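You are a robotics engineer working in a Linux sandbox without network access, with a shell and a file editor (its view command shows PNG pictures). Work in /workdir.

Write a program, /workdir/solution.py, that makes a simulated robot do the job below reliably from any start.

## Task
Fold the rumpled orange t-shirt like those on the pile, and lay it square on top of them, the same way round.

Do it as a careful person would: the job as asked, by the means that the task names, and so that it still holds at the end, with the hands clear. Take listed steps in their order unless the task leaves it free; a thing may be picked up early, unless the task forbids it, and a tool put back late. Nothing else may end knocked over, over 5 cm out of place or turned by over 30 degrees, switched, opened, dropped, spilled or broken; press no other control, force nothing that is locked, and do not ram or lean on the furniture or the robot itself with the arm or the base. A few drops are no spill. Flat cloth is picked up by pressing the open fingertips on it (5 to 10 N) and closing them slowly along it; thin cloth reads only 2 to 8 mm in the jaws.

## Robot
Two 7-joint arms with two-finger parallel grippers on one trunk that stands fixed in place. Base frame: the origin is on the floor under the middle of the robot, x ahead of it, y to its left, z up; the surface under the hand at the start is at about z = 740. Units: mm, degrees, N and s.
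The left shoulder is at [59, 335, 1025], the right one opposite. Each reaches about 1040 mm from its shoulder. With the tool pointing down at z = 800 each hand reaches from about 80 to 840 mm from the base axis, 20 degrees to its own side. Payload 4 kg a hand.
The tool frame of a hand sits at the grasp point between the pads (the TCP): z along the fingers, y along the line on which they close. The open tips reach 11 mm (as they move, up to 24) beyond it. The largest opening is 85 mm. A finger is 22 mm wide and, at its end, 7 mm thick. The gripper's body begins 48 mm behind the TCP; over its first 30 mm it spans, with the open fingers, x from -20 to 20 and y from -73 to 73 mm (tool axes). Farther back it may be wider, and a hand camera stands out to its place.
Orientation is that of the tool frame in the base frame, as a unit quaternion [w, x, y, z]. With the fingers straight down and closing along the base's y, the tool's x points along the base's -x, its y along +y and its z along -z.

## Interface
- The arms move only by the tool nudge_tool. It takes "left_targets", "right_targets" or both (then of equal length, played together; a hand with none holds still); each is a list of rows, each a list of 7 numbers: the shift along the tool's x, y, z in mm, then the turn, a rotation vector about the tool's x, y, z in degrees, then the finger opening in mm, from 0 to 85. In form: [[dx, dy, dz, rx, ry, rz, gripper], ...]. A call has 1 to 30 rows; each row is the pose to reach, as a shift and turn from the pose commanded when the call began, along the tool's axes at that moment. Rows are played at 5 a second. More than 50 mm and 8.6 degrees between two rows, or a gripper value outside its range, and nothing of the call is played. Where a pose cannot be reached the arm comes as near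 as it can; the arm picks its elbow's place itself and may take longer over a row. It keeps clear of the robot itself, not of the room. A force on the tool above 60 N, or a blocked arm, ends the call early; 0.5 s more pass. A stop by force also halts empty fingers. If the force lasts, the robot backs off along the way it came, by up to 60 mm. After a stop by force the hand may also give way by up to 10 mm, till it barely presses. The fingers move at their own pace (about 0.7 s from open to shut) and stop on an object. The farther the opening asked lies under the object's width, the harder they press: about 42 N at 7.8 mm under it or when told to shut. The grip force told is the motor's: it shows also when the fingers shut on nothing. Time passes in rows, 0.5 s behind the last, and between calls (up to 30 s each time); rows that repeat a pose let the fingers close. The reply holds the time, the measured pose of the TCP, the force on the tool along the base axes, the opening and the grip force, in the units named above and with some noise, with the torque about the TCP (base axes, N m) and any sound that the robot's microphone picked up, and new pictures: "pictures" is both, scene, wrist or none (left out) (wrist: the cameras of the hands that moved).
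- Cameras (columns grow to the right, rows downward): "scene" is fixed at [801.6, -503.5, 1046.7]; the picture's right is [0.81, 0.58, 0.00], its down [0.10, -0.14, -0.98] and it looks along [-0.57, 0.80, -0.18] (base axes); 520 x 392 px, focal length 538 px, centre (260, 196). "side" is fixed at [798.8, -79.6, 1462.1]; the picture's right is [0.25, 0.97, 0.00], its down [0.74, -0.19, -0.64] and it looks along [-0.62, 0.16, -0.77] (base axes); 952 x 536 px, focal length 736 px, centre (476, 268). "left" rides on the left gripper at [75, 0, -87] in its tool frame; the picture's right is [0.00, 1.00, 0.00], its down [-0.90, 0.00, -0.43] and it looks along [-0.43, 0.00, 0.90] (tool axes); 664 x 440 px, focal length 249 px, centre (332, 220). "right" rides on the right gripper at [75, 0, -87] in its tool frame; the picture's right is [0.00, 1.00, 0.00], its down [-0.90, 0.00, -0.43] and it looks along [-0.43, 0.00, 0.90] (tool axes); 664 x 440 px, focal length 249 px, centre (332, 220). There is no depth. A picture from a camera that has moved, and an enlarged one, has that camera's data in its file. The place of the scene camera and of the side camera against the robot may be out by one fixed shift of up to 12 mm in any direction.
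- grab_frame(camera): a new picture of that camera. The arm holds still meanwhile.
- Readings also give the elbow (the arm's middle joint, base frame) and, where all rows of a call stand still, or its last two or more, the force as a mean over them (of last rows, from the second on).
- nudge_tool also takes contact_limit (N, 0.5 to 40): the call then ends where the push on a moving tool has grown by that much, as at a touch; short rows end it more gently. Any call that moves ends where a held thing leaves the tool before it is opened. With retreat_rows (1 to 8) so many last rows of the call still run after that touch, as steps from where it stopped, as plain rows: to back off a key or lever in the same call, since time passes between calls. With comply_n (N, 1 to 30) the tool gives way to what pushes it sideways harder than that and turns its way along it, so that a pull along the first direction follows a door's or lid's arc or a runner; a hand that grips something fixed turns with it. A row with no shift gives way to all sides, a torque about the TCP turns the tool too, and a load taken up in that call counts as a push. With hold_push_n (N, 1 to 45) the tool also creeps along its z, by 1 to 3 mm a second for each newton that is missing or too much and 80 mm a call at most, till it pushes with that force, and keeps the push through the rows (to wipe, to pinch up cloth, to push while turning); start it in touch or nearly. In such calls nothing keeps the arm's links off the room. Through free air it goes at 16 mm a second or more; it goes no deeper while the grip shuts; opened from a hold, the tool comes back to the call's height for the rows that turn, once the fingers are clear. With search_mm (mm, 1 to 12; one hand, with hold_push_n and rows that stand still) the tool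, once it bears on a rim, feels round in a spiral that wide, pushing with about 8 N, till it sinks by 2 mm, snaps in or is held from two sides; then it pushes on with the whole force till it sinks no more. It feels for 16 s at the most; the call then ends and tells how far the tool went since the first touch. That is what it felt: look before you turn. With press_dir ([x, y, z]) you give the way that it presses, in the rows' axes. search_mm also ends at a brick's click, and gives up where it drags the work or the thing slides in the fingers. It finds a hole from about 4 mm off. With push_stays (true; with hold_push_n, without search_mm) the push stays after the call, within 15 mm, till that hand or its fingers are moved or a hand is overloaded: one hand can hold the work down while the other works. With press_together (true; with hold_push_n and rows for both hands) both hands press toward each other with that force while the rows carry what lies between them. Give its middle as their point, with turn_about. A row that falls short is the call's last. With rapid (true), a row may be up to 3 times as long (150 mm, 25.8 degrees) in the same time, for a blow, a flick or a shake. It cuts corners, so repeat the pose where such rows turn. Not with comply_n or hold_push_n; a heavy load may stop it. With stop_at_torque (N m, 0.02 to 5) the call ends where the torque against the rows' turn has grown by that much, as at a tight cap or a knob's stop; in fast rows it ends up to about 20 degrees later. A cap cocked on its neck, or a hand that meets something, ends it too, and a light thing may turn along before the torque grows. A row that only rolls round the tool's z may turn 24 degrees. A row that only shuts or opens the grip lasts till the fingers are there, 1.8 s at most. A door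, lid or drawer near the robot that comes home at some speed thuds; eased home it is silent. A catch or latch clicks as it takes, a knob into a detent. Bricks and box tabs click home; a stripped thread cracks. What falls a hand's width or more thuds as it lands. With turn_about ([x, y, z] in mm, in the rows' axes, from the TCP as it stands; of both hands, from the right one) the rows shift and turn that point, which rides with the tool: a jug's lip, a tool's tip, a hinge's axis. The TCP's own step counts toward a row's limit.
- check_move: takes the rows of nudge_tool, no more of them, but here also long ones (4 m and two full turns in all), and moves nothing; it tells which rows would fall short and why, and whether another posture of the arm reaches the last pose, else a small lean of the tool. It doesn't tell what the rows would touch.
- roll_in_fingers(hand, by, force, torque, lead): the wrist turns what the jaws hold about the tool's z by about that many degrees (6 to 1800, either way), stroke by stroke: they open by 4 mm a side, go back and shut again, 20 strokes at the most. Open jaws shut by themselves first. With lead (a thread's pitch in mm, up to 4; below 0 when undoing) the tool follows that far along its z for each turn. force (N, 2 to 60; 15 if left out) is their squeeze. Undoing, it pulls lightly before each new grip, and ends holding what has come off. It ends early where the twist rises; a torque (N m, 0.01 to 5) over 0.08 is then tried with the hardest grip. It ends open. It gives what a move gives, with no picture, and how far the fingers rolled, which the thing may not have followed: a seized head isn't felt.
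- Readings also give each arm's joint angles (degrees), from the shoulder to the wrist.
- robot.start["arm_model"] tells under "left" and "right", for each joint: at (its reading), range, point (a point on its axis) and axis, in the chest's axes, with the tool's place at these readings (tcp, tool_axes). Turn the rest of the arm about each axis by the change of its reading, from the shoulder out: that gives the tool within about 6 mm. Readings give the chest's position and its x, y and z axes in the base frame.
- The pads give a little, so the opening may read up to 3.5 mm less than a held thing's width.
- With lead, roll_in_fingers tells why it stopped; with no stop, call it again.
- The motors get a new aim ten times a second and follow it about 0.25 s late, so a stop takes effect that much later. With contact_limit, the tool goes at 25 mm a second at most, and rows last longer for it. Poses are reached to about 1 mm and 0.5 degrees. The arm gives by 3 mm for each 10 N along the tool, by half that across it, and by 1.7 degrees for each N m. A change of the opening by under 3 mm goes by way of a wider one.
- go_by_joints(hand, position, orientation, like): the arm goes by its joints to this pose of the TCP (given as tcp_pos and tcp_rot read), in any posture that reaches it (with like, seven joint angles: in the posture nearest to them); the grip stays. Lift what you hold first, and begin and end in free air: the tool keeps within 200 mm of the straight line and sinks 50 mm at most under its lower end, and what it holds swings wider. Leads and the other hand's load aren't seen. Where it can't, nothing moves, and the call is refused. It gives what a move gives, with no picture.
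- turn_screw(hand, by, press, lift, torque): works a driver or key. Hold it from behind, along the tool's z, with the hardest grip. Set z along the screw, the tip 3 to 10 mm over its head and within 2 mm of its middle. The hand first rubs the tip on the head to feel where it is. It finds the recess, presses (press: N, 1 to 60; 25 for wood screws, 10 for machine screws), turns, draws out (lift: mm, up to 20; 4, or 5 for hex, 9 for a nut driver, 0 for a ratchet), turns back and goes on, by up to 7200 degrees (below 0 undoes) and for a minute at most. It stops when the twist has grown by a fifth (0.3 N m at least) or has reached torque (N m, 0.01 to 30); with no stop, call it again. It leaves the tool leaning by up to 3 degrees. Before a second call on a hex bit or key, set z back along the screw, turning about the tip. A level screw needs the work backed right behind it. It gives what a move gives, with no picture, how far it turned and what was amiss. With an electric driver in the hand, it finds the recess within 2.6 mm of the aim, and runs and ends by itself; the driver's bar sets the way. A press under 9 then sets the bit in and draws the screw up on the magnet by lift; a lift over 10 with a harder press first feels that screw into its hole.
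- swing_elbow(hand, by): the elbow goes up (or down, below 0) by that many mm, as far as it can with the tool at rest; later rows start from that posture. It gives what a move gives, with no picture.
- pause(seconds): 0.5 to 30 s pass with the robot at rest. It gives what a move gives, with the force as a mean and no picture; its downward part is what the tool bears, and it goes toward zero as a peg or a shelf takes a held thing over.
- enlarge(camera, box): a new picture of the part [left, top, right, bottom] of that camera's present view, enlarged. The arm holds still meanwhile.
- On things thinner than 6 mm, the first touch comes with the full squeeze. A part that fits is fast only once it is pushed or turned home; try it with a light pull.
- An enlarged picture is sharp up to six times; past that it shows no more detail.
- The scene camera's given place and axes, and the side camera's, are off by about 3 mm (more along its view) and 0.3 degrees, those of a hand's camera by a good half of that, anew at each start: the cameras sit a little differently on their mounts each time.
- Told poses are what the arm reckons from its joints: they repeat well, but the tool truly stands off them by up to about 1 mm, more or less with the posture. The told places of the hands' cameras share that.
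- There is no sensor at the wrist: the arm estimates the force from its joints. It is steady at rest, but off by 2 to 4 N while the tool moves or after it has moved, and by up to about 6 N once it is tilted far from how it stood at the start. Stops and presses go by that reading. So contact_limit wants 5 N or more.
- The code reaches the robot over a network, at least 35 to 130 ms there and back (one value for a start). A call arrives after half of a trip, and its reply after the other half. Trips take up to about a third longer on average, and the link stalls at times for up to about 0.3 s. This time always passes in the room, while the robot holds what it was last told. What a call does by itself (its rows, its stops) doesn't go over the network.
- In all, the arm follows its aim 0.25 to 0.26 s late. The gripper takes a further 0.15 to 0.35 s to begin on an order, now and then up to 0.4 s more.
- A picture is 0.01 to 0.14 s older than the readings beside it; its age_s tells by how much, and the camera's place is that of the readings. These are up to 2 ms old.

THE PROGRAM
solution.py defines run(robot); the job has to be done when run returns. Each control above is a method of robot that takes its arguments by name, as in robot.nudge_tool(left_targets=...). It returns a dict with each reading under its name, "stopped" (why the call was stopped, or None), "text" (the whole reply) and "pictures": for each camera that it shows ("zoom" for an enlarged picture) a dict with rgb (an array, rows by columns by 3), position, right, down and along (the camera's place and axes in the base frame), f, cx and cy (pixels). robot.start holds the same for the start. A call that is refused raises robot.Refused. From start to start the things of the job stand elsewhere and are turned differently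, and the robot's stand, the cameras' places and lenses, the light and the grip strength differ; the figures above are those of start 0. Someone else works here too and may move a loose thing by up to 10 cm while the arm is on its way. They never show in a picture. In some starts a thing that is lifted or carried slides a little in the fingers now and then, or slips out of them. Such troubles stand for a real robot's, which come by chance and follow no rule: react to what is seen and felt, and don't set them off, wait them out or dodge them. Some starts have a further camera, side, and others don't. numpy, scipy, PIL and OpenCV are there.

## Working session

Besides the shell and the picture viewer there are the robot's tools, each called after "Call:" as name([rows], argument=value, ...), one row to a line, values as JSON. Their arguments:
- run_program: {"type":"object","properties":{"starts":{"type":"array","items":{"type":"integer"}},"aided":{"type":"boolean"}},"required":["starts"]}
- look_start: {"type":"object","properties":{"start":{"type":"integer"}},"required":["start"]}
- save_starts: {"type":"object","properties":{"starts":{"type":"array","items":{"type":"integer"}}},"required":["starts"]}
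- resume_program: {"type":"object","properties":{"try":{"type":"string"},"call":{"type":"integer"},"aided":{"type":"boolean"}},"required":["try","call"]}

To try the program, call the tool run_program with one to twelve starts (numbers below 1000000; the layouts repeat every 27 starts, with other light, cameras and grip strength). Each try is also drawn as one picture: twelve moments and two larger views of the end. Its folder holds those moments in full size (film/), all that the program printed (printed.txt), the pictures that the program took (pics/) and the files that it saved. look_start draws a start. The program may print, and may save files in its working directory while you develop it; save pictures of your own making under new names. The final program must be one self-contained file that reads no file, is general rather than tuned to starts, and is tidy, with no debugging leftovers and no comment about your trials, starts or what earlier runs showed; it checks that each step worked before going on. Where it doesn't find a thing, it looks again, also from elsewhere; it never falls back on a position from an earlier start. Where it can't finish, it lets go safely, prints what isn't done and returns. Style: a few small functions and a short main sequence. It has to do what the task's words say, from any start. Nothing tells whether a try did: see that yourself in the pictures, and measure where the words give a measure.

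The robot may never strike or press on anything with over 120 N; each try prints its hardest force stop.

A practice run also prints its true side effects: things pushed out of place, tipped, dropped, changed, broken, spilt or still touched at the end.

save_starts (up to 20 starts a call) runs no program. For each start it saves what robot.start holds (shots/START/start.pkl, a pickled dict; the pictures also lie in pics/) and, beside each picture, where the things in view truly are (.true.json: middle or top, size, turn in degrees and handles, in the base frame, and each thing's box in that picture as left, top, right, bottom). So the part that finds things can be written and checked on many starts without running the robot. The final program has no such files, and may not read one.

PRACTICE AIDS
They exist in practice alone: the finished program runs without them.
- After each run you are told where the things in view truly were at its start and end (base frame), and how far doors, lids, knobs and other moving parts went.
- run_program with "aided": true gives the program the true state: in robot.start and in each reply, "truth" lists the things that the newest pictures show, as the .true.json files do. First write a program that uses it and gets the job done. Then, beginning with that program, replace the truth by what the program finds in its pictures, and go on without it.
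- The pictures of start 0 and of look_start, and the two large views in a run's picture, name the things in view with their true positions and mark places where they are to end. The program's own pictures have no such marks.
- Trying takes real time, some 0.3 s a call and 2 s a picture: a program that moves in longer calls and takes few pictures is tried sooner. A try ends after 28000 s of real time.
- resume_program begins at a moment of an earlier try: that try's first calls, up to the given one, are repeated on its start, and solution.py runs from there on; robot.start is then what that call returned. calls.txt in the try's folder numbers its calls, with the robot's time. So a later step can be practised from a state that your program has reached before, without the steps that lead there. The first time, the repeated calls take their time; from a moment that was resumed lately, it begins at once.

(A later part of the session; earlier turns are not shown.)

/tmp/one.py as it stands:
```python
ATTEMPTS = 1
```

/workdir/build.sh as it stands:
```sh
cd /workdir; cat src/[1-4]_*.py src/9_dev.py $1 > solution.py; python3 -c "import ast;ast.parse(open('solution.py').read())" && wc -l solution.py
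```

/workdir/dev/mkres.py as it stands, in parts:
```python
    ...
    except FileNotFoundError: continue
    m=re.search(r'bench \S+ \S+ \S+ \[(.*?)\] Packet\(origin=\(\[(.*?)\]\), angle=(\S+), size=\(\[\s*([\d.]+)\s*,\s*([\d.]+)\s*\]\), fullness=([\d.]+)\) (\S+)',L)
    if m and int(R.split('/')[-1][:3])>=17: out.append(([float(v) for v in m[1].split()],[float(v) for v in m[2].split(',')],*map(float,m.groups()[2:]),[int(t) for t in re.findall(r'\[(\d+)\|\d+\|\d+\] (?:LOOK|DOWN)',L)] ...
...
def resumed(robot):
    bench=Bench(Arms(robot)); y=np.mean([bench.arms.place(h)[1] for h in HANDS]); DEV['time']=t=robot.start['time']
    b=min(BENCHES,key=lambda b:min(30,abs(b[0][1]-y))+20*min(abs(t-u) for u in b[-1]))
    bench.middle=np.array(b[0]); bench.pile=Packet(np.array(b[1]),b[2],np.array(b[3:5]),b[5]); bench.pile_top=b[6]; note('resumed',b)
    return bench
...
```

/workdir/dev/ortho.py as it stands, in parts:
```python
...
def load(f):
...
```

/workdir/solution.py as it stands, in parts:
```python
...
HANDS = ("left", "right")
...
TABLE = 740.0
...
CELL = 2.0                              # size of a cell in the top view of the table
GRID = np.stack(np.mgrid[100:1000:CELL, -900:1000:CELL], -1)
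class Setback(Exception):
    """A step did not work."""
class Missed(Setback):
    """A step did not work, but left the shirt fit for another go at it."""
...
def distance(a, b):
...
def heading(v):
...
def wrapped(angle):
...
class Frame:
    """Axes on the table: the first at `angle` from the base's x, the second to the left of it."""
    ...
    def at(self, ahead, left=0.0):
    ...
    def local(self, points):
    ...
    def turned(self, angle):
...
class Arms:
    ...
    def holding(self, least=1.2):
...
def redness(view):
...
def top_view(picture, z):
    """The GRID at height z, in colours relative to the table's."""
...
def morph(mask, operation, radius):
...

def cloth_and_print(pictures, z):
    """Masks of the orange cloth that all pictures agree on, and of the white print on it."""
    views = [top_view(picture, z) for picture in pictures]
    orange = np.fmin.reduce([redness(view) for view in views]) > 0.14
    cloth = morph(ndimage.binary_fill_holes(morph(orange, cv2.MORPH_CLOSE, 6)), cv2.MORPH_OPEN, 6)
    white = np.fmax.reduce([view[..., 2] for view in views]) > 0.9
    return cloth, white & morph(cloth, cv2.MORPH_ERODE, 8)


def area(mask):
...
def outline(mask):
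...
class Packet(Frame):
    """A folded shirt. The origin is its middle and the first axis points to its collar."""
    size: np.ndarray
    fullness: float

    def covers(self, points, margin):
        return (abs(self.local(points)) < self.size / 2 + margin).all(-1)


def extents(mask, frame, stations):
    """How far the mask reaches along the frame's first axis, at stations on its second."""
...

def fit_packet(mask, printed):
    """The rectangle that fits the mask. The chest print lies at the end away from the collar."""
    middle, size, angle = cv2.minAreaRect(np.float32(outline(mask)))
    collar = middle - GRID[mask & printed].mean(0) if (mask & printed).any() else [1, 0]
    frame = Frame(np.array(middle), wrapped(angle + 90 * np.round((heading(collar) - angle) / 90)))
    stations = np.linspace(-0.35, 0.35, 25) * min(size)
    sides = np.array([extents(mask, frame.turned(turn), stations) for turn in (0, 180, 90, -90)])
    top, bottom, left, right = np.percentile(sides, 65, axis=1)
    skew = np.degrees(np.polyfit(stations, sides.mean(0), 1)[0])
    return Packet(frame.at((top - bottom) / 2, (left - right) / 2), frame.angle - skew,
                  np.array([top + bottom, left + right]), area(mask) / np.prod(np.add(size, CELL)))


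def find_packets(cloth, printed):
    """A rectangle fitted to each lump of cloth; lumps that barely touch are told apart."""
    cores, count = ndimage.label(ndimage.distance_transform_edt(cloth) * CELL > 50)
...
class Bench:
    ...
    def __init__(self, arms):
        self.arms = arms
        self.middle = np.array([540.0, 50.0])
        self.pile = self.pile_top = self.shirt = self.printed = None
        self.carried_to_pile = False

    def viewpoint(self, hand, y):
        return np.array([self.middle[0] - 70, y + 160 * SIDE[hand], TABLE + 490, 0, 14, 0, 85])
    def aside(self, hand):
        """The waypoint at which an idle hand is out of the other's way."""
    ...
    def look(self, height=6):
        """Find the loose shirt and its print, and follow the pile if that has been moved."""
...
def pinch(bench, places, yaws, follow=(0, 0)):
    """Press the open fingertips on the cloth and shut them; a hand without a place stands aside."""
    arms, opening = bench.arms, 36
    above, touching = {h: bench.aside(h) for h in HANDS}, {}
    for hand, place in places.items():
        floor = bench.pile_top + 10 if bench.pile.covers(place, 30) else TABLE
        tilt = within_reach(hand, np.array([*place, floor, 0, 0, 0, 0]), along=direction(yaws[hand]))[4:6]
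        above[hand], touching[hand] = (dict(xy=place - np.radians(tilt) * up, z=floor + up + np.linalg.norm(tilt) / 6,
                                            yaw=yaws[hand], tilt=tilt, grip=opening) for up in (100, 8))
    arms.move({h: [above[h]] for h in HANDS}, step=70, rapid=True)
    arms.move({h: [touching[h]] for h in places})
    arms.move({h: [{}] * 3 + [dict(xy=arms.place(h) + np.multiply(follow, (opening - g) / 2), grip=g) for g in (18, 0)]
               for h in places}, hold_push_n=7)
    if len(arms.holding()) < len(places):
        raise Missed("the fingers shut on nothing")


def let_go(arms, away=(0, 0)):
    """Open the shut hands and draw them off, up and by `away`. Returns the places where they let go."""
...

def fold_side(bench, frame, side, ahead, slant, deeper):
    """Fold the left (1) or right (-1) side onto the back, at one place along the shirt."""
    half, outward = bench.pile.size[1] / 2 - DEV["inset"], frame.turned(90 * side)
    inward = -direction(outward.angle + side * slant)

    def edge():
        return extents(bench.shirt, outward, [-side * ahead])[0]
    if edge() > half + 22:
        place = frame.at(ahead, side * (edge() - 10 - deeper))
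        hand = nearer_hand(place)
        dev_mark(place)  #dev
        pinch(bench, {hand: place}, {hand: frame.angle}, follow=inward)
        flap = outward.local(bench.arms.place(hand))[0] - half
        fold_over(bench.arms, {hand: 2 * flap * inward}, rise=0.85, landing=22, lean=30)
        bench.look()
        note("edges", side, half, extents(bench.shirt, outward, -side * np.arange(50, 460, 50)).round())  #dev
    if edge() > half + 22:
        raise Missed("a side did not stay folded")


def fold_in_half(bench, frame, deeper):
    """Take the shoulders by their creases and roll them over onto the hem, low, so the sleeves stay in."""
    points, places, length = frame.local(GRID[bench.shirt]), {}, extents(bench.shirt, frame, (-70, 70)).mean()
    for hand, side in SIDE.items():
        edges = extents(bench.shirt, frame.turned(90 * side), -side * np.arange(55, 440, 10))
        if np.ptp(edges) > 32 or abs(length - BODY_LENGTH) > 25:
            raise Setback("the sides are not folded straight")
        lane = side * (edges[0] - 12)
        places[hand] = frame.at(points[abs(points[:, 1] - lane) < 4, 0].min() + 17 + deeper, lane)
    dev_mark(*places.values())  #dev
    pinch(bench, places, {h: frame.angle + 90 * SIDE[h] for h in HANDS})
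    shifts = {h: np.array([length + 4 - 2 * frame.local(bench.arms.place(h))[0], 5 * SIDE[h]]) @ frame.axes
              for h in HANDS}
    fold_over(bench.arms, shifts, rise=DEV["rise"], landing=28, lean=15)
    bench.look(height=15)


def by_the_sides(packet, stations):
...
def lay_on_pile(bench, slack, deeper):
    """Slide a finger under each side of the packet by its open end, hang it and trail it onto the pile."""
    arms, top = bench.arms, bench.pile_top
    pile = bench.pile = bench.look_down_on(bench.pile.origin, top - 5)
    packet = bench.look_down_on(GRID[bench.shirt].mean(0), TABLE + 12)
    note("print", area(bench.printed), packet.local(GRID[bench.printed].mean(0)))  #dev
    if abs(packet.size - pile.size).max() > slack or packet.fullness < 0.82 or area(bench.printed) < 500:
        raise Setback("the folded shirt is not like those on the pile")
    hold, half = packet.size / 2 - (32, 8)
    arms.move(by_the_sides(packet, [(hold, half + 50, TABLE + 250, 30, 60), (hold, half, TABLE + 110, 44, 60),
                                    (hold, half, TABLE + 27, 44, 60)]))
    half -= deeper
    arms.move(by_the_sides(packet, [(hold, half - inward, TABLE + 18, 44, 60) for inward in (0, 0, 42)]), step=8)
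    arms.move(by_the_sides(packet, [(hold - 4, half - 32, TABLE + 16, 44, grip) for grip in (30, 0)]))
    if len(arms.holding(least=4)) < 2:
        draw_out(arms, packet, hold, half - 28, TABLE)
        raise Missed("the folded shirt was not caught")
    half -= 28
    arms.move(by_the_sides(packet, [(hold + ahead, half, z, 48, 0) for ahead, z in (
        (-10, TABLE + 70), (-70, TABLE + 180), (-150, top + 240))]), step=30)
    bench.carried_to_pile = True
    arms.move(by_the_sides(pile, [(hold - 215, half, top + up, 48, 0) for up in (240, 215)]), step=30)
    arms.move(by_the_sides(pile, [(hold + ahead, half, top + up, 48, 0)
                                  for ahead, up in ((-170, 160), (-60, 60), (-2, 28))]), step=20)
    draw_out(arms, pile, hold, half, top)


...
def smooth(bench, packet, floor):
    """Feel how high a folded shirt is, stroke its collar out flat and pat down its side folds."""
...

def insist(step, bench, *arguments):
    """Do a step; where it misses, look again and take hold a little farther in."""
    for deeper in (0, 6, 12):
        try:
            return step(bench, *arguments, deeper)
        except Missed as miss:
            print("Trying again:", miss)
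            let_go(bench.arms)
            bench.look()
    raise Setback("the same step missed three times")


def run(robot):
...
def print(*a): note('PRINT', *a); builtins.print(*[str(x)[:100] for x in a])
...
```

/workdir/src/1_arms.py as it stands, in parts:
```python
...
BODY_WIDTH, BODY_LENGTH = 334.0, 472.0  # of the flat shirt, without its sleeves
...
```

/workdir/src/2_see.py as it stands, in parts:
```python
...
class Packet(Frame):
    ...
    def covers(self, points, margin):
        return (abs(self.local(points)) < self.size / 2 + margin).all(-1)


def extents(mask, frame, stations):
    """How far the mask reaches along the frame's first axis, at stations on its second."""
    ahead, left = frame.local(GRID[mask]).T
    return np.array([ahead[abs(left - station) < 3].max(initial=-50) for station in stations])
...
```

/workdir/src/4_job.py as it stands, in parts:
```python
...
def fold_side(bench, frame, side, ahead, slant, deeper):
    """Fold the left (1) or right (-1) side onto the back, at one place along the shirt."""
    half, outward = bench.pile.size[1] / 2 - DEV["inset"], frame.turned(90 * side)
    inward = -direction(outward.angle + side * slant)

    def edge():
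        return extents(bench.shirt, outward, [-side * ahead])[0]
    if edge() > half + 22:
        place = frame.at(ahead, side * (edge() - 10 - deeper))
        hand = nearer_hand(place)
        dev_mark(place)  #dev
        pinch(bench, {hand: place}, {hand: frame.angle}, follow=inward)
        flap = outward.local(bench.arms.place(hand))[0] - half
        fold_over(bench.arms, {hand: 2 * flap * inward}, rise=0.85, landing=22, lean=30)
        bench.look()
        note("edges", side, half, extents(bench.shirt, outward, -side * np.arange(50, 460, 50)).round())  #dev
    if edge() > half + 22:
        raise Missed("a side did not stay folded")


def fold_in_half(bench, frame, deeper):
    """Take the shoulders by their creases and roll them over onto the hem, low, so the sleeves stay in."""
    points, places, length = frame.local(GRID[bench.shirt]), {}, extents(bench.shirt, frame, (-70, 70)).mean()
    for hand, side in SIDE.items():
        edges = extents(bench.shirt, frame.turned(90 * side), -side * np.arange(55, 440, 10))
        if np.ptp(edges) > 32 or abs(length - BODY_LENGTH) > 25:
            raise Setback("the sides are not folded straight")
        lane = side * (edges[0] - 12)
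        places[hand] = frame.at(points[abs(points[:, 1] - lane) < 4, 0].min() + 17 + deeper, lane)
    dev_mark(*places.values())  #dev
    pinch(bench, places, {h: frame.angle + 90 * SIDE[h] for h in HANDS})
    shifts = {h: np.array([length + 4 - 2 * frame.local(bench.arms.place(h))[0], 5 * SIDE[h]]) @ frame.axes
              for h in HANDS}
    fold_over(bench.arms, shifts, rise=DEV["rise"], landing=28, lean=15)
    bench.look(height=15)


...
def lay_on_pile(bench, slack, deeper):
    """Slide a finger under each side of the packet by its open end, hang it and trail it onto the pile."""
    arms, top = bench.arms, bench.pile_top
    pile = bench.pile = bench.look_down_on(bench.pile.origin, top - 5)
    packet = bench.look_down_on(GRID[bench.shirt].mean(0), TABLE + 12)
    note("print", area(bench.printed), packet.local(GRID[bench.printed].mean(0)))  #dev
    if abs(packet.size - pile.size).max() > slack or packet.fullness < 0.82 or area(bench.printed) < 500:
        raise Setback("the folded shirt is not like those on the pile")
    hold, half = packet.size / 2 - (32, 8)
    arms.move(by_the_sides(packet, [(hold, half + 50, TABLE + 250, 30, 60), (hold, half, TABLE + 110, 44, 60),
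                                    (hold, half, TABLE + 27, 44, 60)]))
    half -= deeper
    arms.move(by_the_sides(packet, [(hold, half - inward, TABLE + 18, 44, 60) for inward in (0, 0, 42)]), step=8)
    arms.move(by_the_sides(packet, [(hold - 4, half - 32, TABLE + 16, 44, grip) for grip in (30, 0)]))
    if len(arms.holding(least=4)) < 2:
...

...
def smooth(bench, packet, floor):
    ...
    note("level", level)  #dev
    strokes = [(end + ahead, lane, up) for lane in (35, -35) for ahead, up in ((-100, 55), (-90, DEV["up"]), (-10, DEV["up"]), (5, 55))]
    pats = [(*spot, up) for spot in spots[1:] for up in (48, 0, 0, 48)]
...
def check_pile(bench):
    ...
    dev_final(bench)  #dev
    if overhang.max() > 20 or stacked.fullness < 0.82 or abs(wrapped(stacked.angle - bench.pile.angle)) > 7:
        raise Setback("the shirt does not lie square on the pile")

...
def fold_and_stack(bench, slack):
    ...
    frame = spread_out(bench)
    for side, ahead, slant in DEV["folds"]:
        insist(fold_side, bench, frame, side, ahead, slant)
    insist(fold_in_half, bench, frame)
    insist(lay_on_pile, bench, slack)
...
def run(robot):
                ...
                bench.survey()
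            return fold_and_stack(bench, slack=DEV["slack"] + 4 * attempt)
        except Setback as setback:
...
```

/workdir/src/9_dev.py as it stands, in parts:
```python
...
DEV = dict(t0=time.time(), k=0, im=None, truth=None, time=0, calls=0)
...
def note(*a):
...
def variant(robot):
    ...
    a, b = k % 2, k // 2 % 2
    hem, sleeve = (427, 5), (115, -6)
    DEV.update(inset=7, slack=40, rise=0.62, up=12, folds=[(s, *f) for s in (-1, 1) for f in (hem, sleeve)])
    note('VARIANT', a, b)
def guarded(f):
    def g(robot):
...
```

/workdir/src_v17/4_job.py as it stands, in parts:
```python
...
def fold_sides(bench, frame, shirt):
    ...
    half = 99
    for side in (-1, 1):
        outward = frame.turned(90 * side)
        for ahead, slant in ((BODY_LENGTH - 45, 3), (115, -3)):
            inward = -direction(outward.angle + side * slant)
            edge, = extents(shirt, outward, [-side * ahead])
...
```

View /workdir/v/a.png

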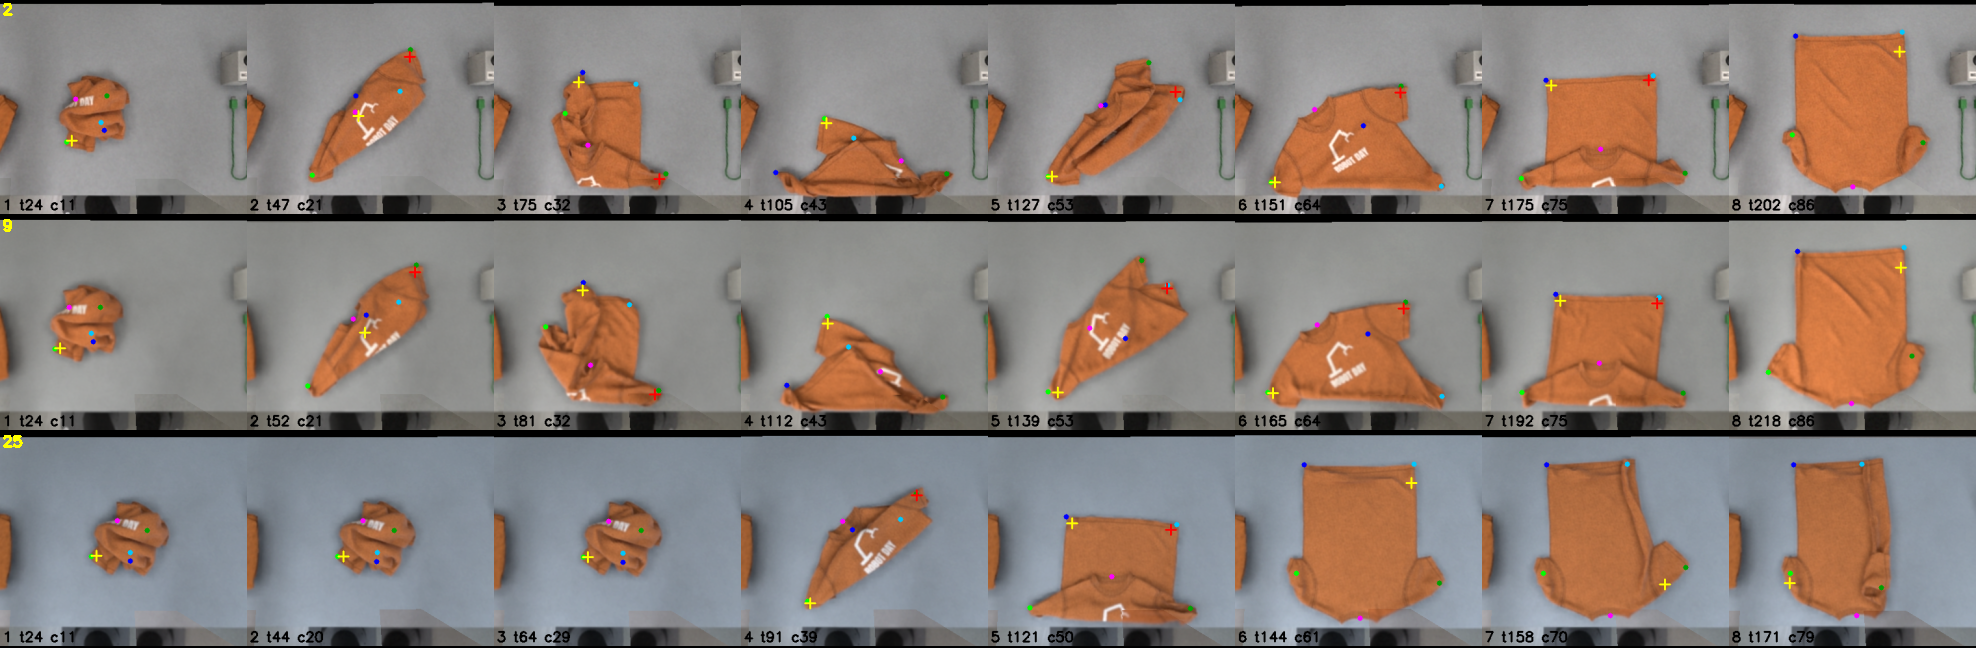

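```bash
cd /workdir; grep -A2 hold_push runs/026_start25/log.txt | head -11 | grep " 0\] F" | cut -c1-110; cat runs/026_*/log.txt | grep -A2 hold_push | grep -o " 0\] F.* w[0-9.]*" | awk '{w=substr($NF,2); h[int(w)]++} END{for(k=0;k<12;k++) printf "%d:%d ",k,h[k]; print ""}'; python3 - <<'EOF'
import sys; sys.path.insert(0,'dev'); from ed import *
put('cloth_and_print','''
def cloth_and_print(pictures, z):
    """Masks of the orange cloth that all pictures agree on, and of the white print on it."""
    views = np.array([top_view(picture, z) for picture in pictures])
    seen = np.array([ndimage.binary_fill_holes(morph(redness(view) > 0.14, cv2.MORPH_CLOSE, 8)) for view in views])
    cloth = morph(seen.any(0) & (seen | np.isnan(views[..., 0])).all(0), cv2.MORPH_OPEN, 6)
    return cloth, (views[..., 2] > 0.9).any(0) & morph(cloth, cv2.MORPH_ERODE, 8)
''')
EOF
sh build.sh; cat > /tmp/t.py <<'EOF'
import sys,glob,os; sys.path[:0]=['/workdir','/workdir/dev']; os.chdir('/tmp')
from solution import *; from ortho import load
import builtins; print=builtins.print
ims=[]
for s in (2,9):
    P=[load([f for f in sorted(glob.glob(f'/workdir/runs/026_start{s}/pics/*_{h}.png')) if '/000_' not in f][3]) for h in HANDS]
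    c,p=cloth_and_print(P,746); R=[np.nan_to_num(redness(top_view(q,746)))*500 for q in P]
    ims+= [x[60:360,300:600][::-1,::-1] for x in (*R,c*120+p*120)]
cv2.imwrite('/workdir/v/a.png',np.hstack(ims).clip(0,255).astype('u1'))
EOF
python3 /tmp/t.py
```

```text
      r: [557  83 745  26   0   0   0] F[1.8, -0.3, 6.9] w0.0 g0.3 q[29, 65, -28, 56, 28, 65, -28]
      r: [557  83 746  27   1   0   0] F[-0.5, -1.6, 7.2] w0.0 g0.9 q[30, 64, -24, 57, 24, 64, -26]
      r: [554  91 745  26   0   0   0] F[2.0, -0.4, 6.9] w2.1 g14.5 q[33, 63, -20, 56, 20, 64, -25]
0:2 1:3 2:25 3:74 4:27 5:5 6:2 7:5 8:0 9:0 10:0 11:0 
880 solution.py
```

View /workdir/v/a.png

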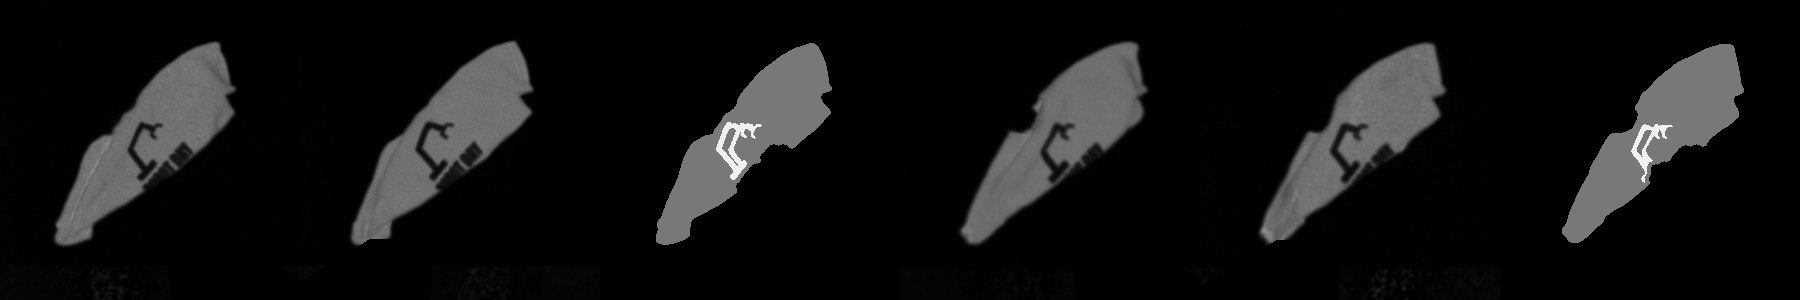

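```bash
cd /workdir; python3 - <<'EOF'
import sys; sys.path.insert(0,'dev'); from ed import *
sub('''    size: np.ndarray
    fullness: float
''','''    size: np.ndarray
    fullness: float                     # the share of its bounding box that it fills
    jut: float                          # how far anything sticks out of its rectangle
''')
put('fit_packet','''
def fit_packet(mask, printed):
    """The rectangle that fits the mask. The chest print lies at the end away from the collar."""
    middle, box, angle = cv2.minAreaRect(np.float32(outline(mask)))
    collar = middle - GRID[mask & printed].mean(0) if (mask & printed).any() else [1, 0]
    frame = Frame(np.array(middle), wrapped(angle + 90 * np.round((heading(collar) - angle) / 90)))
    stations = np.linspace(-0.35, 0.35, 25) * min(box)
    for _ in range(2):
        sides = np.array([extents(mask, frame.turned(turn), stations) for turn in (0, 180, 90, -90)])
        frame = frame.turned(-np.degrees(np.polyfit(stations, sides.mean(0), 1)[0]))
    top, bottom, left, right = np.percentile(sides, 75, axis=1)
    frame.origin, size = frame.at((top - bottom) / 2, (left - right) / 2), np.array([top + bottom, left + right])
    return Packet(frame.origin, frame.angle, size, area(mask) / np.prod(np.add(box, CELL)),
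                  (abs(frame.local(outline(mask))) - size / 2).max())
''')
sub('''    """Press the open fingertips on the cloth and shut them; a hand without a place stands aside."""
    arms, opening = bench.arms, 36
''','''    """Press the open fingertips on the cloth and shut them; a hand without a place stands aside.

    After each miss the fingers take a wider bite.
    """
    arms, opening = bench.arms, 36 + 10 * min(bench.misses, 3)
''')
sub('''    if len(arms.holding()) < len(places):
        raise Missed(''','''    bench.misses = bench.misses + 1 if len(arms.holding()) < len(places) else 0
    if bench.misses:
        raise Missed(''')
sub('''        self.carried_to_pile = False
''','''        self.carried_to_pile = False
        self.misses = 0
''')
sub(", deeper):","):",0); sub(" - deeper))","))"); sub(" + deeper,",","); sub("    half -= deeper\n","")
put('insist','''
def insist(step, bench, *arguments):
    """Do a step; where it misses, look again and have another go."""
    for _ in range(3):
        try:
            return step(bench, *arguments)
        except Missed as miss:
            print("Trying again:", miss)
            let_go(bench.arms)
            bench.look()
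    raise Setback("the same step missed three times")
''')
sub("length + 4 - 2 *","length - 8 - 2 *")
sub('''    bench.look(height=15)
''','''    bench.look(height=15)
    smooth(bench, fit_packet(bench.shirt, bench.printed), TABLE)
''')
s=open('dev/mkres.py').read().replace("np.array(b[3:5]),b[5])","np.array(b[3:5]),b[5],0)").replace(r"fullness=([\d.]+)\) (\S+)",r"fullness=([\d.]+).*?\) (\S+)"); open('dev/mkres.py','w').write(s)
EOF
sh build.sh; cat > /tmp/t.py <<'EOF'
import sys,glob,os,json; sys.path[:0]=['/workdir','/workdir/dev']; os.chdir('/tmp')
from solution import *; from ortho import load
import builtins; print=builtins.print
for R in ['017_start%d'%s for s in (0,11,16,26)]+['026_start%d'%s for s in (1,2,5,7,9,14,15,19)]:
    F=sorted(glob.glob(f'/workdir/runs/{R}/pics/*_left.png')+glob.glob(f'/workdir/runs/{R}/pics/*_right.png'))[-3:]
    if R<'018': F=[F[1],F[0],F[2]]
    out=[]
    for f,z in zip(F,(771,752,791)):
        P=load(f); ps=find_packets(*cloth_and_print([P],z)); out.append(min(ps,key=lambda p:distance(p.origin,P['position'][:2])))
    extra=''
    if os.path.exists(f'/workdir/runs/{R}/final.pkl'):
        T,pl=pickle.load(open(f'/workdir/runs/{R}/final.pkl','rb')); fr=Frame(np.array(pl['centre'][:2]),pl['yaw']+90)
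        extra=f"pile err {fr.local(out[0].origin)} {out[0].angle-fr.angle:.1f} corners {fr.local(np.array(T['corners'])[:,:2]).round().astype(int).tolist()} neck {fr.local(np.array(T['neck'][:2])).round()}"
    print(R[4:],*[f"{p.size.round()} {p.fullness:.2f} j{p.jut:.0f} |" for p in out],extra)
EOF
python3 /tmp/t.py
```

```text
888 solution.py
start0 [230. 205.] 0.91 j2 | [230. 217.] 0.86 j7 | [235. 224.] 0.87 j7 | 
start11 [231. 207.] 0.91 j3 | [232. 222.] 0.87 j8 | [237. 224.] 0.88 j6 | 
start16 [230. 206.] 0.91 j2 | [227. 207.] 0.90 j3 | [229. 209.] 0.88 j5 | 
start26 [232. 207.] 0.91 j3 | [227. 232.] 0.88 j5 | [231. 234.] 0.85 j7 | 
start1 [232. 207.] 0.91 j3 | [237. 206.] 0.86 j6 | [237. 217.] 0.87 j6 | pile err [-2.8 -0.1] -2.1 corners [[-110, -106], [106, -83], [106, 92], [-97, 113]] neck [109.   0.]
start2 [228. 205.] 0.91 j2 | [234. 211.] 0.90 j4 | [234. 214.] 0.90 j4 | pile err [-2.  -1.3] -1.5 corners [[-113, -102], [102, -110], [119, 75], [-105, 107]] neck [114. -18.]
start5 [229. 205.] 0.92 j3 | [234. 211.] 0.90 j4 | [234. 216.] 0.90 j6 | pile err [1.7 0.1] -1.2 corners [[-108, -92], [116, -86], [126, 93], [-95, 119]] neck [100.   9.]
start7 [230. 206.] 0.93 j2 | [236. 208.] 0.87 j4 | [242. 212.] 0.85 j14 | pile err [-0.1 -0.9] -1.6 corners [[-105, 99], [-113, -115], [117, -92], [108, 90]] neck [90.  3.]
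start9 [230. 206.] 0.91 j3 | [236. 216.] 0.90 j7 | [234. 218.] 0.86 j8 | pile err [-3.2 -1.2] -1.9 corners [[-100, 122], [-104, -99], [121, -99], [110, 85]] neck [94. 14.]
start14 [230. 206.] 0.91 j3 | [220. 206.] 0.92 j5 | [222. 212.] 0.89 j7 | pile err [ 0.8 -0.6] -1.4 corners [[-106, -93], [113, -80], [108, 86], [-86, 117]] neck [67. 10.]
start15 [230. 207.] 0.92 j2 | [223. 199.] 0.90 j5 | [233. 207.] 0.89 j5 | pile err [ 0.9 -4.7] -1.5 corners [[-89, 105], [-101, -107], [113, -96], [119, 66]] neck [ 98. -12.]
start19 [229. 205.] 0.91 j3 | [228. 186.] 0.94 j4 | [227. 201.] 0.91 j3 | pile err [-0.6  0.2] -1.9 corners [[-97, 109], [-108, -90], [107, -83], [121, 79]] neck [ 84. -15.]
```

```bash
cd /workdir; python3 - <<'EOF'
import sys; sys.path.insert(0,'dev'); from ed import *
sub("length - 8 - 2 *","length - 18 - 2 *")
sub('''    if abs(packet.size - pile.size).max() > slack or packet.fullness < 0.82 or area(bench.printed) < 500:
''','''    if not packet.is_like(pile, slack) or area(bench.printed) < 500 or dev_reject(0):
''')
sub('''    if overhang.max() > 20 or stacked.fullness < 0.82 or abs(wrapped(stacked.angle - bench.pile.angle)) > 7:
''','''    askew = abs(wrapped(stacked.angle - bench.pile.angle))
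    if overhang.max() > 20 or askew > 7 or not stacked.is_like(bench.pile, slack=2) or dev_reject(1):
''')
sub('''self.size / 2 + margin).all(-1)
''','''self.size / 2 + margin).all(-1)

    def is_like(self, pile, slack):
        """Whether it is square and of the pile's size. A fresh fold is puffier and measures a bit more."""
        return abs(self.size - 6 - pile.size).max() < 16 + slack and self.fullness > 0.82 and self.jut < 11 + slack
''')
sub('slack=DEV["slack"] + 4 * attempt','slack=3 * attempt')
sub('DEV["inset"]','6'); sub('DEV["rise"]','0.62'); sub('DEV["up"]','12',0)
sub('''    for side, ahead, slant in DEV["folds"]:
        insist(fold_side, bench, frame, side, ahead, slant)
''','''    for side in (-1, 1):
        insist(fold_side, bench, frame, side, ahead=BODY_LENGTH - 45, slant=5)
        insist(fold_side, bench, frame, side, ahead=115, slant=-6)
''')
sub("def insist(step, bench, *arguments):","def insist(step, bench, *arguments, **named):"); sub("step(bench, *arguments)","step(bench, *arguments, **named)")
s=open('src/9_dev.py').read(); i=s.index("    hem, sleeve ="); j=s.index("def guarded")
s=s[:i]+'''    DEV['reject'] = [a] if FORCE else []
    note('VARIANT', a, b)
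FORCE = False
def dev_reject(k):
    if k in DEV['reject']: DEV['reject'] = []; note('FORCED'); return True
'''+s[j:]
open('src/9_dev.py','w').write(s)
EOF
echo "ATTEMPTS = 2; FORCE = True" > /tmp/one.py && sh build.sh /tmp/one.py; python3 dev/mock.py 026_start1 026_start5 026_start7:0.03
```

```text
897 solution.py
Setback: the folded shirt is not like those on the pile
026_start1 out of pictures
Setback: the folded shirt is not like those on the pile
026_start5 out of pictures
Setback: the folded shirt is not like those on the pile
026_start7:0.03 out of pictures
```

```bash
cd /workdir; sh build.sh; python3 dev/mock.py 026_start1 026_start5 026_start7 026_start19; sh build.sh /tmp/one.py
```

```text
896 solution.py
026_start1 returned
026_start5 returned
Setback: the shirt does not lie square on the pile
026_start7 out of pictures
Setback: the folded shirt is not like those on the pile
026_start19 out of pictures
897 solution.py
```

Call:
run_program(starts=[30,33,37,39,40,44,45,47,50,51], aided=true)

```text
start 30: the program ran to its end; ended at 667 s after 288 calls; force stops 0; side effects: none; picture: runs/028_start30/film.png
truly, at the start (base frame, mm): orange t-shirt middle [444.0, 299.0, 764.0], its own corners (two of the hem, then the upper outer ends) [[379.0, 273.0, 741.0], [404.0, 282.0, 742.0], [486.0, 261.0, 741.0], [346.0, 388.0, 741.0]], the middle of its top edge [478.0, 357.0, 742.0], 20% lying open; folded orange t-shirt middle [541.0, 629.0, 771.0], turned -103.0 degrees; green plug middle [521.0, -141.0, 746.0], turned -90.0 degrees; folded orange t-shirt middle [551.0, 626.0, 750.0], turned -106.0 degrees
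truly, at the end (base frame, mm): orange t-shirt middle [658.0, 206.0, 753.0], its own corners (two of the hem, then the upper outer ends) [[784.0, 228.0, 752.0], [766.0, 154.0, 748.0], [644.0, 111.0, 749.0], [675.0, 334.0, 741.0]], the middle of its top edge [757.0, 171.0, 750.0], 28% lying open
truly, parts that move: brown mailer right inner wall turns from 90 (shut) to 0 (open) degrees: 0 at the start, 0 to 0 on the way, 0 at the end; brown mailer right wall top turns from 90 (shut) to 0 (open) degrees: 0 at the start, 0 to 0 on the way, 0 at the end; brown mailer right outer wall turns from 90 (shut) to 0 (open) degrees: -0 at the start, -0 to -0 on the way, -0 at the end; brown mailer right back ear turns from 90 (shut) to 0 (open) degrees: 0 at the start, 0 to 0 on the way, 0 at the end; brown mailer right front ear turns from 90 (shut) to 0 (open) degrees: -0 at the start, -0 to -0 on the way, -0 at the end; brown mailer right lid wing turns from 90 (shut) to 0 (open) degrees: 0 at the start, 0 to 0 on the way, 0 at the end; brown mailer lid turns from 90 (shut) to 0 (open) degrees: -0 at the start, -0 to -0 on the way, -0 at the end; brown mailer back wall turns from 90 (shut) to 0 (open) degrees: -0 at the start, -0 to -0 on the way, -0 at the end
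Setback: the shirt does not lie square on the pile
Trying again: the fingers shut on nothing
Setback: the folded shirt is not like those on the pile
Not done: the shirt does not lie neatly folded on the pile.

start 33: the program ran to its end; ended at 748 s after 323 calls; force stops 0; side effects: none; picture: runs/028_start33/film.png
truly, at the start (base frame, mm): orange t-shirt middle [603.0, -45.0, 764.0], its own corners (two of the hem, then the upper outer ends) [[534.0, -43.0, 741.0], [560.0, -44.0, 742.0], [627.0, -97.0, 741.0], [551.0, 76.0, 741.0]], the middle of its top edge [658.0, -6.0, 742.0], 21% lying open; folded orange t-shirt middle [666.0, 405.0, 771.0], turned -96.0 degrees; folded orange t-shirt middle [675.0, 402.0, 750.0], turned -99.0 degrees; green plug middle [621.0, -441.0, 746.0], turned -90.0 degrees
truly, at the end (base frame, mm): orange t-shirt middle [660.0, 408.0, 794.0], its own corners (two of the hem, then the upper outer ends) [[783.0, 414.0, 797.0], [780.0, 360.0, 792.0], [621.0, 346.0, 789.0], [639.0, 499.0, 795.0]], the middle of its top edge [770.0, 396.0, 789.0], 26% lying open; folded orange t-shirt middle [666.0, 405.0, 771.0], turned -96.0 degrees; folded orange t-shirt middle [675.0, 402.0, 750.0], turned -99.0 degrees
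truly, parts that move: brown mailer right inner wall turns from 90 (shut) to 0 (open) degrees: 0 at the start, 0 to 0 on the way, 0 at the end; brown mailer right wall top turns from 90 (shut) to 0 (open) degrees: 0 at the start, 0 to 0 on the way, 0 at the end; brown mailer right outer wall turns from 90 (shut) to 0 (open) degrees: -0 at the start, -0 to -0 on the way, -0 at the end; brown mailer right back ear turns from 90 (shut) to 0 (open) degrees: 0 at the start, 0 to 0 on the way, 0 at the end; brown mailer right front ear turns from 90 (shut) to 0 (open) degrees: -0 at the start, -0 to -0 on the way, -0 at the end; brown mailer right lid wing turns from 90 (shut) to 0 (open) degrees: 0 at the start, 0 to 0 on the way, 0 at the end; brown mailer back wall turns from 90 (shut) to 0 (open) degrees: -0 at the start, -0 to -0 on the way, -0 at the end; brown mailer tuck flap turns from 90 (shut) to 0 (open) degrees: -0 at the start, -0 to -0 on the way, -0 at the end
Setback: the shirt does not lie square on the pile

start 37: the program ran to its end; ended at 518 s after 226 calls; force stops 0; side effects: none; picture: runs/028_start37/film.png
truly, at the start (base frame, mm): orange t-shirt middle [537.0, 46.0, 764.0], its own corners (two of the hem, then the upper outer ends) [[468.0, 37.0, 741.0], [494.0, 39.0, 742.0], [568.0, -1.0, 741.0], [466.0, 157.0, 741.0]], the middle of its top edge [585.0, 93.0, 742.0], 21% lying open; green plug middle [621.0, -441.0, 746.0], turned -90.0 degrees; folded orange t-shirt middle [569.0, 448.0, 771.0], turned -91.0 degrees; folded orange t-shirt middle [578.0, 450.0, 750.0], turned -93.0 degrees
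truly, at the end (base frame, mm): orange t-shirt middle [499.0, -2.0, 744.0], its own corners (two of the hem, then the upper outer ends) [[744.0, 172.0, 742.0], [730.0, -124.0, 742.0], [423.0, -248.0, 746.0], [405.0, 199.0, 752.0]], the middle of its top edge [319.0, -22.0, 704.0], 87% lying open; folded orange t-shirt middle [569.0, 448.0, 771.0], turned -91.0 degrees; folded orange t-shirt middle [578.0, 450.0, 750.0], turned -93.0 degrees; green plug middle [621.0, -441.0, 746.0], turned -90.0 degrees
truly, parts that move: brown mailer right inner wall turns from 90 (shut) to 0 (open) degrees: 0 at the start, 0 to 0 on the way, 0 at the end; brown mailer right wall top turns from 90 (shut) to 0 (open) degrees: 0 at the start, 0 to 0 on the way, 0 at the end
Setback: the folded shirt is not like those on the pile
While spreading the shirt: the fingers shut on nothing
Setback: the shirt would not lie flat
Not done: the shirt does not lie neatly folded on the pile.

start 39: the program ran to its end; ended at 544 s after 229 calls; force stops 0; side effects: none; picture: runs/028_start39/film.png
truly, at the start (base frame, mm): orange t-shirt middle [581.0, -13.0, 764.0], its own corners (two of the hem, then the upper outer ends) [[513.0, -25.0, 741.0], [539.0, -22.0, 742.0], [615.0, -58.0, 741.0], [504.0, 94.0, 741.0]], the middle of its top edge [626.0, 37.0, 742.0], 21% lying open; folded orange t-shirt middle [567.0, 310.0, 771.0], turned -117.0 degrees; folded orange t-shirt middle [577.0, 314.0, 750.0], turned -119.0 degrees
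truly, at the end (base frame, mm): orange t-shirt middle [579.0, -132.0, 743.0], its own corners (two of the hem, then the upper outer ends) [[837.0, 28.0, 742.0], [826.0, -301.0, 757.0], [430.0, -312.0, 757.0], [467.0, 124.0, 749.0]], the middle of its top edge [358.0, -136.0, 742.0], 95% lying open; green plug middle [621.0, -441.0, 746.0], turned -90.0 degrees; folded orange t-shirt middle [567.0, 310.0, 771.0], turned -117.0 degrees; folded orange t-shirt middle [577.0, 314.0, 750.0], turned -119.0 degrees
Setback: the folded shirt is not like those on the pile
Setback: the shirt would not lie flat
Not done: the shirt does not lie neatly folded on the pile.

start 40: the program ran to its end; ended at 483 s after 220 calls; force stops 0; side effects: none; picture: runs/028_start40/film.png
truly, at the start (base frame, mm): orange t-shirt middle [481.0, -15.0, 764.0], its own corners (two of the hem, then the upper outer ends) [[415.0, -35.0, 741.0], [439.0, -29.0, 742.0], [520.0, -55.0, 741.0], [390.0, 82.0, 741.0]], the middle of its top edge [519.0, 41.0, 742.0], 20% lying open; green plug middle [521.0, -441.0, 746.0], turned -90.0 degrees; folded orange t-shirt middle [395.0, 428.0, 771.0], turned -90.0 degrees; folded orange t-shirt middle [404.0, 431.0, 750.0], turned -93.0 degrees
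truly, at the end (base frame, mm): orange t-shirt middle [553.0, -26.0, 752.0], its own corners (two of the hem, then the upper outer ends) [[656.0, 12.0, 756.0], [652.0, -64.0, 757.0], [543.0, -109.0, 749.0], [533.0, 59.0, 759.0]], the middle of its top edge [661.0, -27.0, 748.0], 28% lying open; folded orange t-shirt middle [395.0, 428.0, 771.0], turned -90.0 degrees
truly, parts that move: brown mailer right inner wall turns from 90 (shut) to 0 (open) degrees: 0 at the start, 0 to 0 on the way, 0 at the end
Setback: the folded shirt is not like those on the pile
Trying again: the fingers shut on nothing
Setback: the folded shirt is not like those on the pile
Not done: the shirt does not lie neatly folded on the pile.

start 44: the program ran to its end; ended at 556 s after 242 calls; force stops 0; side effects: none; picture: runs/028_start44/film.png
truly, at the start (base frame, mm): orange t-shirt middle [576.0, -16.0, 764.0], its own corners (two of the hem, then the upper outer ends) [[518.0, -53.0, 741.0], [540.0, -40.0, 742.0], [625.0, -44.0, 741.0], [463.0, 54.0, 741.0]], the middle of its top edge [598.0, 48.0, 742.0], 20% lying open; folded orange t-shirt middle [557.0, 295.0, 771.0], turned -86.0 degrees; folded orange t-shirt middle [568.0, 302.0, 750.0], turned -89.0 degrees
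truly, at the end (base frame, mm): orange t-shirt middle [658.0, -159.0, 753.0], its own corners (two of the hem, then the upper outer ends) [[784.0, -127.0, 755.0], [784.0, -165.0, 756.0], [663.0, -249.0, 751.0], [575.0, -88.0, 751.0]], the middle of its top edge [744.0, -157.0, 747.0], 26% lying open
Trying again: the fingers shut on nothing
Setback: the folded shirt is not like those on the pile
Setback: the folded shirt is not like those on the pile
Not done: the shirt does not lie neatly folded on the pile.

start 45: the program ran to its end; ended at 342 s after 165 calls; force stops 0; side effects: none; picture: runs/028_start45/film.png
truly, at the start (base frame, mm): orange t-shirt middle [431.0, 76.0, 764.0], its own corners (two of the hem, then the upper outer ends) [[361.0, 73.0, 741.0], [387.0, 74.0, 742.0], [458.0, 27.0, 741.0], [369.0, 193.0, 741.0]], the middle of its top edge [482.0, 120.0, 742.0], 21% lying open; folded orange t-shirt middle [441.0, 501.0, 771.0], turned -92.0 degrees; folded orange t-shirt middle [450.0, 503.0, 750.0], turned -94.0 degrees; green plug middle [521.0, -341.0, 746.0], turned -90.0 degrees
truly, at the end (base frame, mm): orange t-shirt middle [510.0, 24.0, 748.0], its own corners (two of the hem, then the upper outer ends) [[739.0, 177.0, 742.0], [755.0, -31.0, 766.0], [368.0, -49.0, 755.0], [405.0, 83.0, 762.0]], the middle of its top edge [298.0, 36.0, 746.0], 55% lying open
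Setback: the sides are not folded straight
Setback: the sides are not folded straight
Not done: the shirt does not lie neatly folded on the pile.

start 47: the program ran to its end; ended at 598 s after 263 calls; force stops 0; side effects: none; picture: runs/028_start47/film.png
truly, at the start (base frame, mm): orange t-shirt middle [492.0, -78.0, 764.0], its own corners (two of the hem, then the upper outer ends) [[425.0, -96.0, 741.0], [451.0, -90.0, 742.0], [530.0, -120.0, 741.0], [407.0, 23.0, 741.0]], the middle of its top edge [533.0, -24.0, 742.0], 21% lying open; folded orange t-shirt middle [488.0, 351.0, 771.0], turned -83.0 degrees; folded orange t-shirt middle [500.0, 362.0, 750.0], turned -85.0 degrees; green plug middle [471.0, -491.0, 746.0], turned -90.0 degrees
truly, at the end (base frame, mm): orange t-shirt middle [474.0, 355.0, 794.0], its own corners (two of the hem, then the upper outer ends) [[598.0, 390.0, 794.0], [592.0, 341.0, 796.0], [462.0, 271.0, 796.0], [408.0, 447.0, 795.0]], the middle of its top edge [582.0, 366.0, 790.0], 28% lying open; folded orange t-shirt middle [488.0, 351.0, 771.0], turned -83.0 degrees; folded orange t-shirt middle [500.0, 362.0, 750.0], turned -85.0 degrees
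truly, parts that move: brown mailer right inner wall turns from 90 (shut) to 0 (open) degrees: 0 at the start, 0 to 0 on the way, 0 at the end; brown mailer right wall top turns from 90 (shut) to 0 (open) degrees: 0 at the start, 0 to 0 on the way, 0 at the end; brown mailer right outer wall turns from 90 (shut) to 0 (open) degrees: -0 at the start, -0 to -0 on the way, -0 at the end; brown mailer right front ear turns from 90 (shut) to 0 (open) degrees: -0 at the start, -0 to -0 on the way, -0 at the end; brown mailer right back ear turns from 90 (shut) to 0 (open) degrees: 0 at the start, 0 to 0 on the way, 0 at the end; brown mailer right lid wing turns from 90 (shut) to 0 (open) degrees: 0 at the start, 0 to 0 on the way, 0 at the end; brown mailer lid turns from 90 (shut) to 0 (open) degrees: -0 at the start, -0 to -0 on the way, -0 at the end; brown mailer tuck flap turns from 90 (shut) to 0 (open) degrees: -0 at the start, -0 to -0 on the way, -0 at the end
Setback: the folded shirt is not like those on the pile
While spreading the shirt: the fingers shut on nothing
Trying again: the fingers shut on nothing

start 50: the program ran to its end; ended at 703 s after 297 calls; force stops 0; side effects: none; picture: runs/028_start50/film.png
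truly, at the start (base frame, mm): orange t-shirt middle [568.0, 95.0, 764.0], its own corners (two of the hem, then the upper outer ends) [[503.0, 70.0, 741.0], [527.0, 78.0, 742.0], [609.0, 57.0, 741.0], [472.0, 186.0, 741.0]], the middle of its top edge [603.0, 152.0, 742.0], 21% lying open; folded orange t-shirt middle [582.0, 455.0, 771.0], turned -74.0 degrees; green plug middle [571.0, -391.0, 746.0], turned -90.0 degrees; folded orange t-shirt middle [592.0, 468.0, 750.0], turned -77.0 degrees
truly, at the end (base frame, mm): orange t-shirt middle [574.0, 453.0, 793.0], its own corners (two of the hem, then the upper outer ends) [[691.0, 530.0, 793.0], [702.0, 456.0, 788.0], [581.0, 356.0, 791.0], [486.0, 543.0, 764.0]], the middle of its top edge [674.0, 495.0, 789.0], 29% lying open; folded orange t-shirt middle [582.0, 455.0, 771.0], turned -74.0 degrees; folded orange t-shirt middle [592.0, 468.0, 750.0], turned -77.0 degrees
truly, parts that move: brown mailer right inner wall turns from 90 (shut) to 0 (open) degrees: 0 at the start, 0 to 0 on the way, 0 at the end; brown mailer right wall top turns from 90 (shut) to 0 (open) degrees: 0 at the start, 0 to 0 on the way, 0 at the end; brown mailer right outer wall turns from 90 (shut) to 0 (open) degrees: -0 at the start, -0 to -0 on the way, -0 at the end; brown mailer right front ear turns from 90 (shut) to 0 (open) degrees: -0 at the start, -0 to -0 on the way, -0 at the end; brown mailer right back ear turns from 90 (shut) to 0 (open) degrees: 0 at the start, 0 to 0 on the way, 0 at the end; brown mailer right lid wing turns from 90 (shut) to 0 (open) degrees: 0 at the start, 0 to 0 on the way, 0 at the end; brown mailer lid turns from 90 (shut) to 0 (open) degrees: -0 at the start, -0 to -0 on the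 way, -0 at the end; brown mailer tuck flap turns from 90 (shut) to 0 (open) degrees: -0 at the start, -0 to -0 on the way, -0 at the end
Setback: the shirt does not lie square on the pile
Trying again: the fingers shut on nothing

start 51: the program ran to its end; ended at 686 s after 295 calls; force stops 0; side effects: none; picture: runs/028_start51/film.png
truly, at the start (base frame, mm): orange t-shirt middle [537.0, 183.0, 764.0], its own corners (two of the hem, then the upper outer ends) [[468.0, 192.0, 741.0], [494.0, 187.0, 742.0], [555.0, 129.0, 741.0], [496.0, 308.0, 741.0]], the middle of its top edge [595.0, 217.0, 742.0], 21% lying open; folded orange t-shirt middle [572.0, 443.0, 771.0], turned -75.0 degrees; folded orange t-shirt middle [582.0, 456.0, 750.0], turned -77.0 degrees; sensor carton middle [590.0, 778.0, 750.0], turned -76.0 degrees; brown mailer right inner wall middle [450.0, 801.0, 741.0], turned to 0.0 degrees (shut 90.0, open 0.0)
truly, at the end (base frame, mm): orange t-shirt middle [649.0, 26.0, 752.0], its own corners (two of the hem, then the upper outer ends) [[779.0, 62.0, 756.0], [756.0, -9.0, 757.0], [645.0, -50.0, 760.0], [616.0, 148.0, 741.0]], the middle of its top edge [760.0, 32.0, 752.0], 28% lying open
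truly, parts that move: brown mailer right inner wall turns from 90 (shut) to 0 (open) degrees: 0 at the start, 0 to 0 on the way, 0 at the end
Setback: the folded shirt is not like those on the pile
Trying again: the fingers shut on nothing
Setback: the folded shirt is not like those on the pile
Not done: the shirt does not lie neatly folded on the pile.
```

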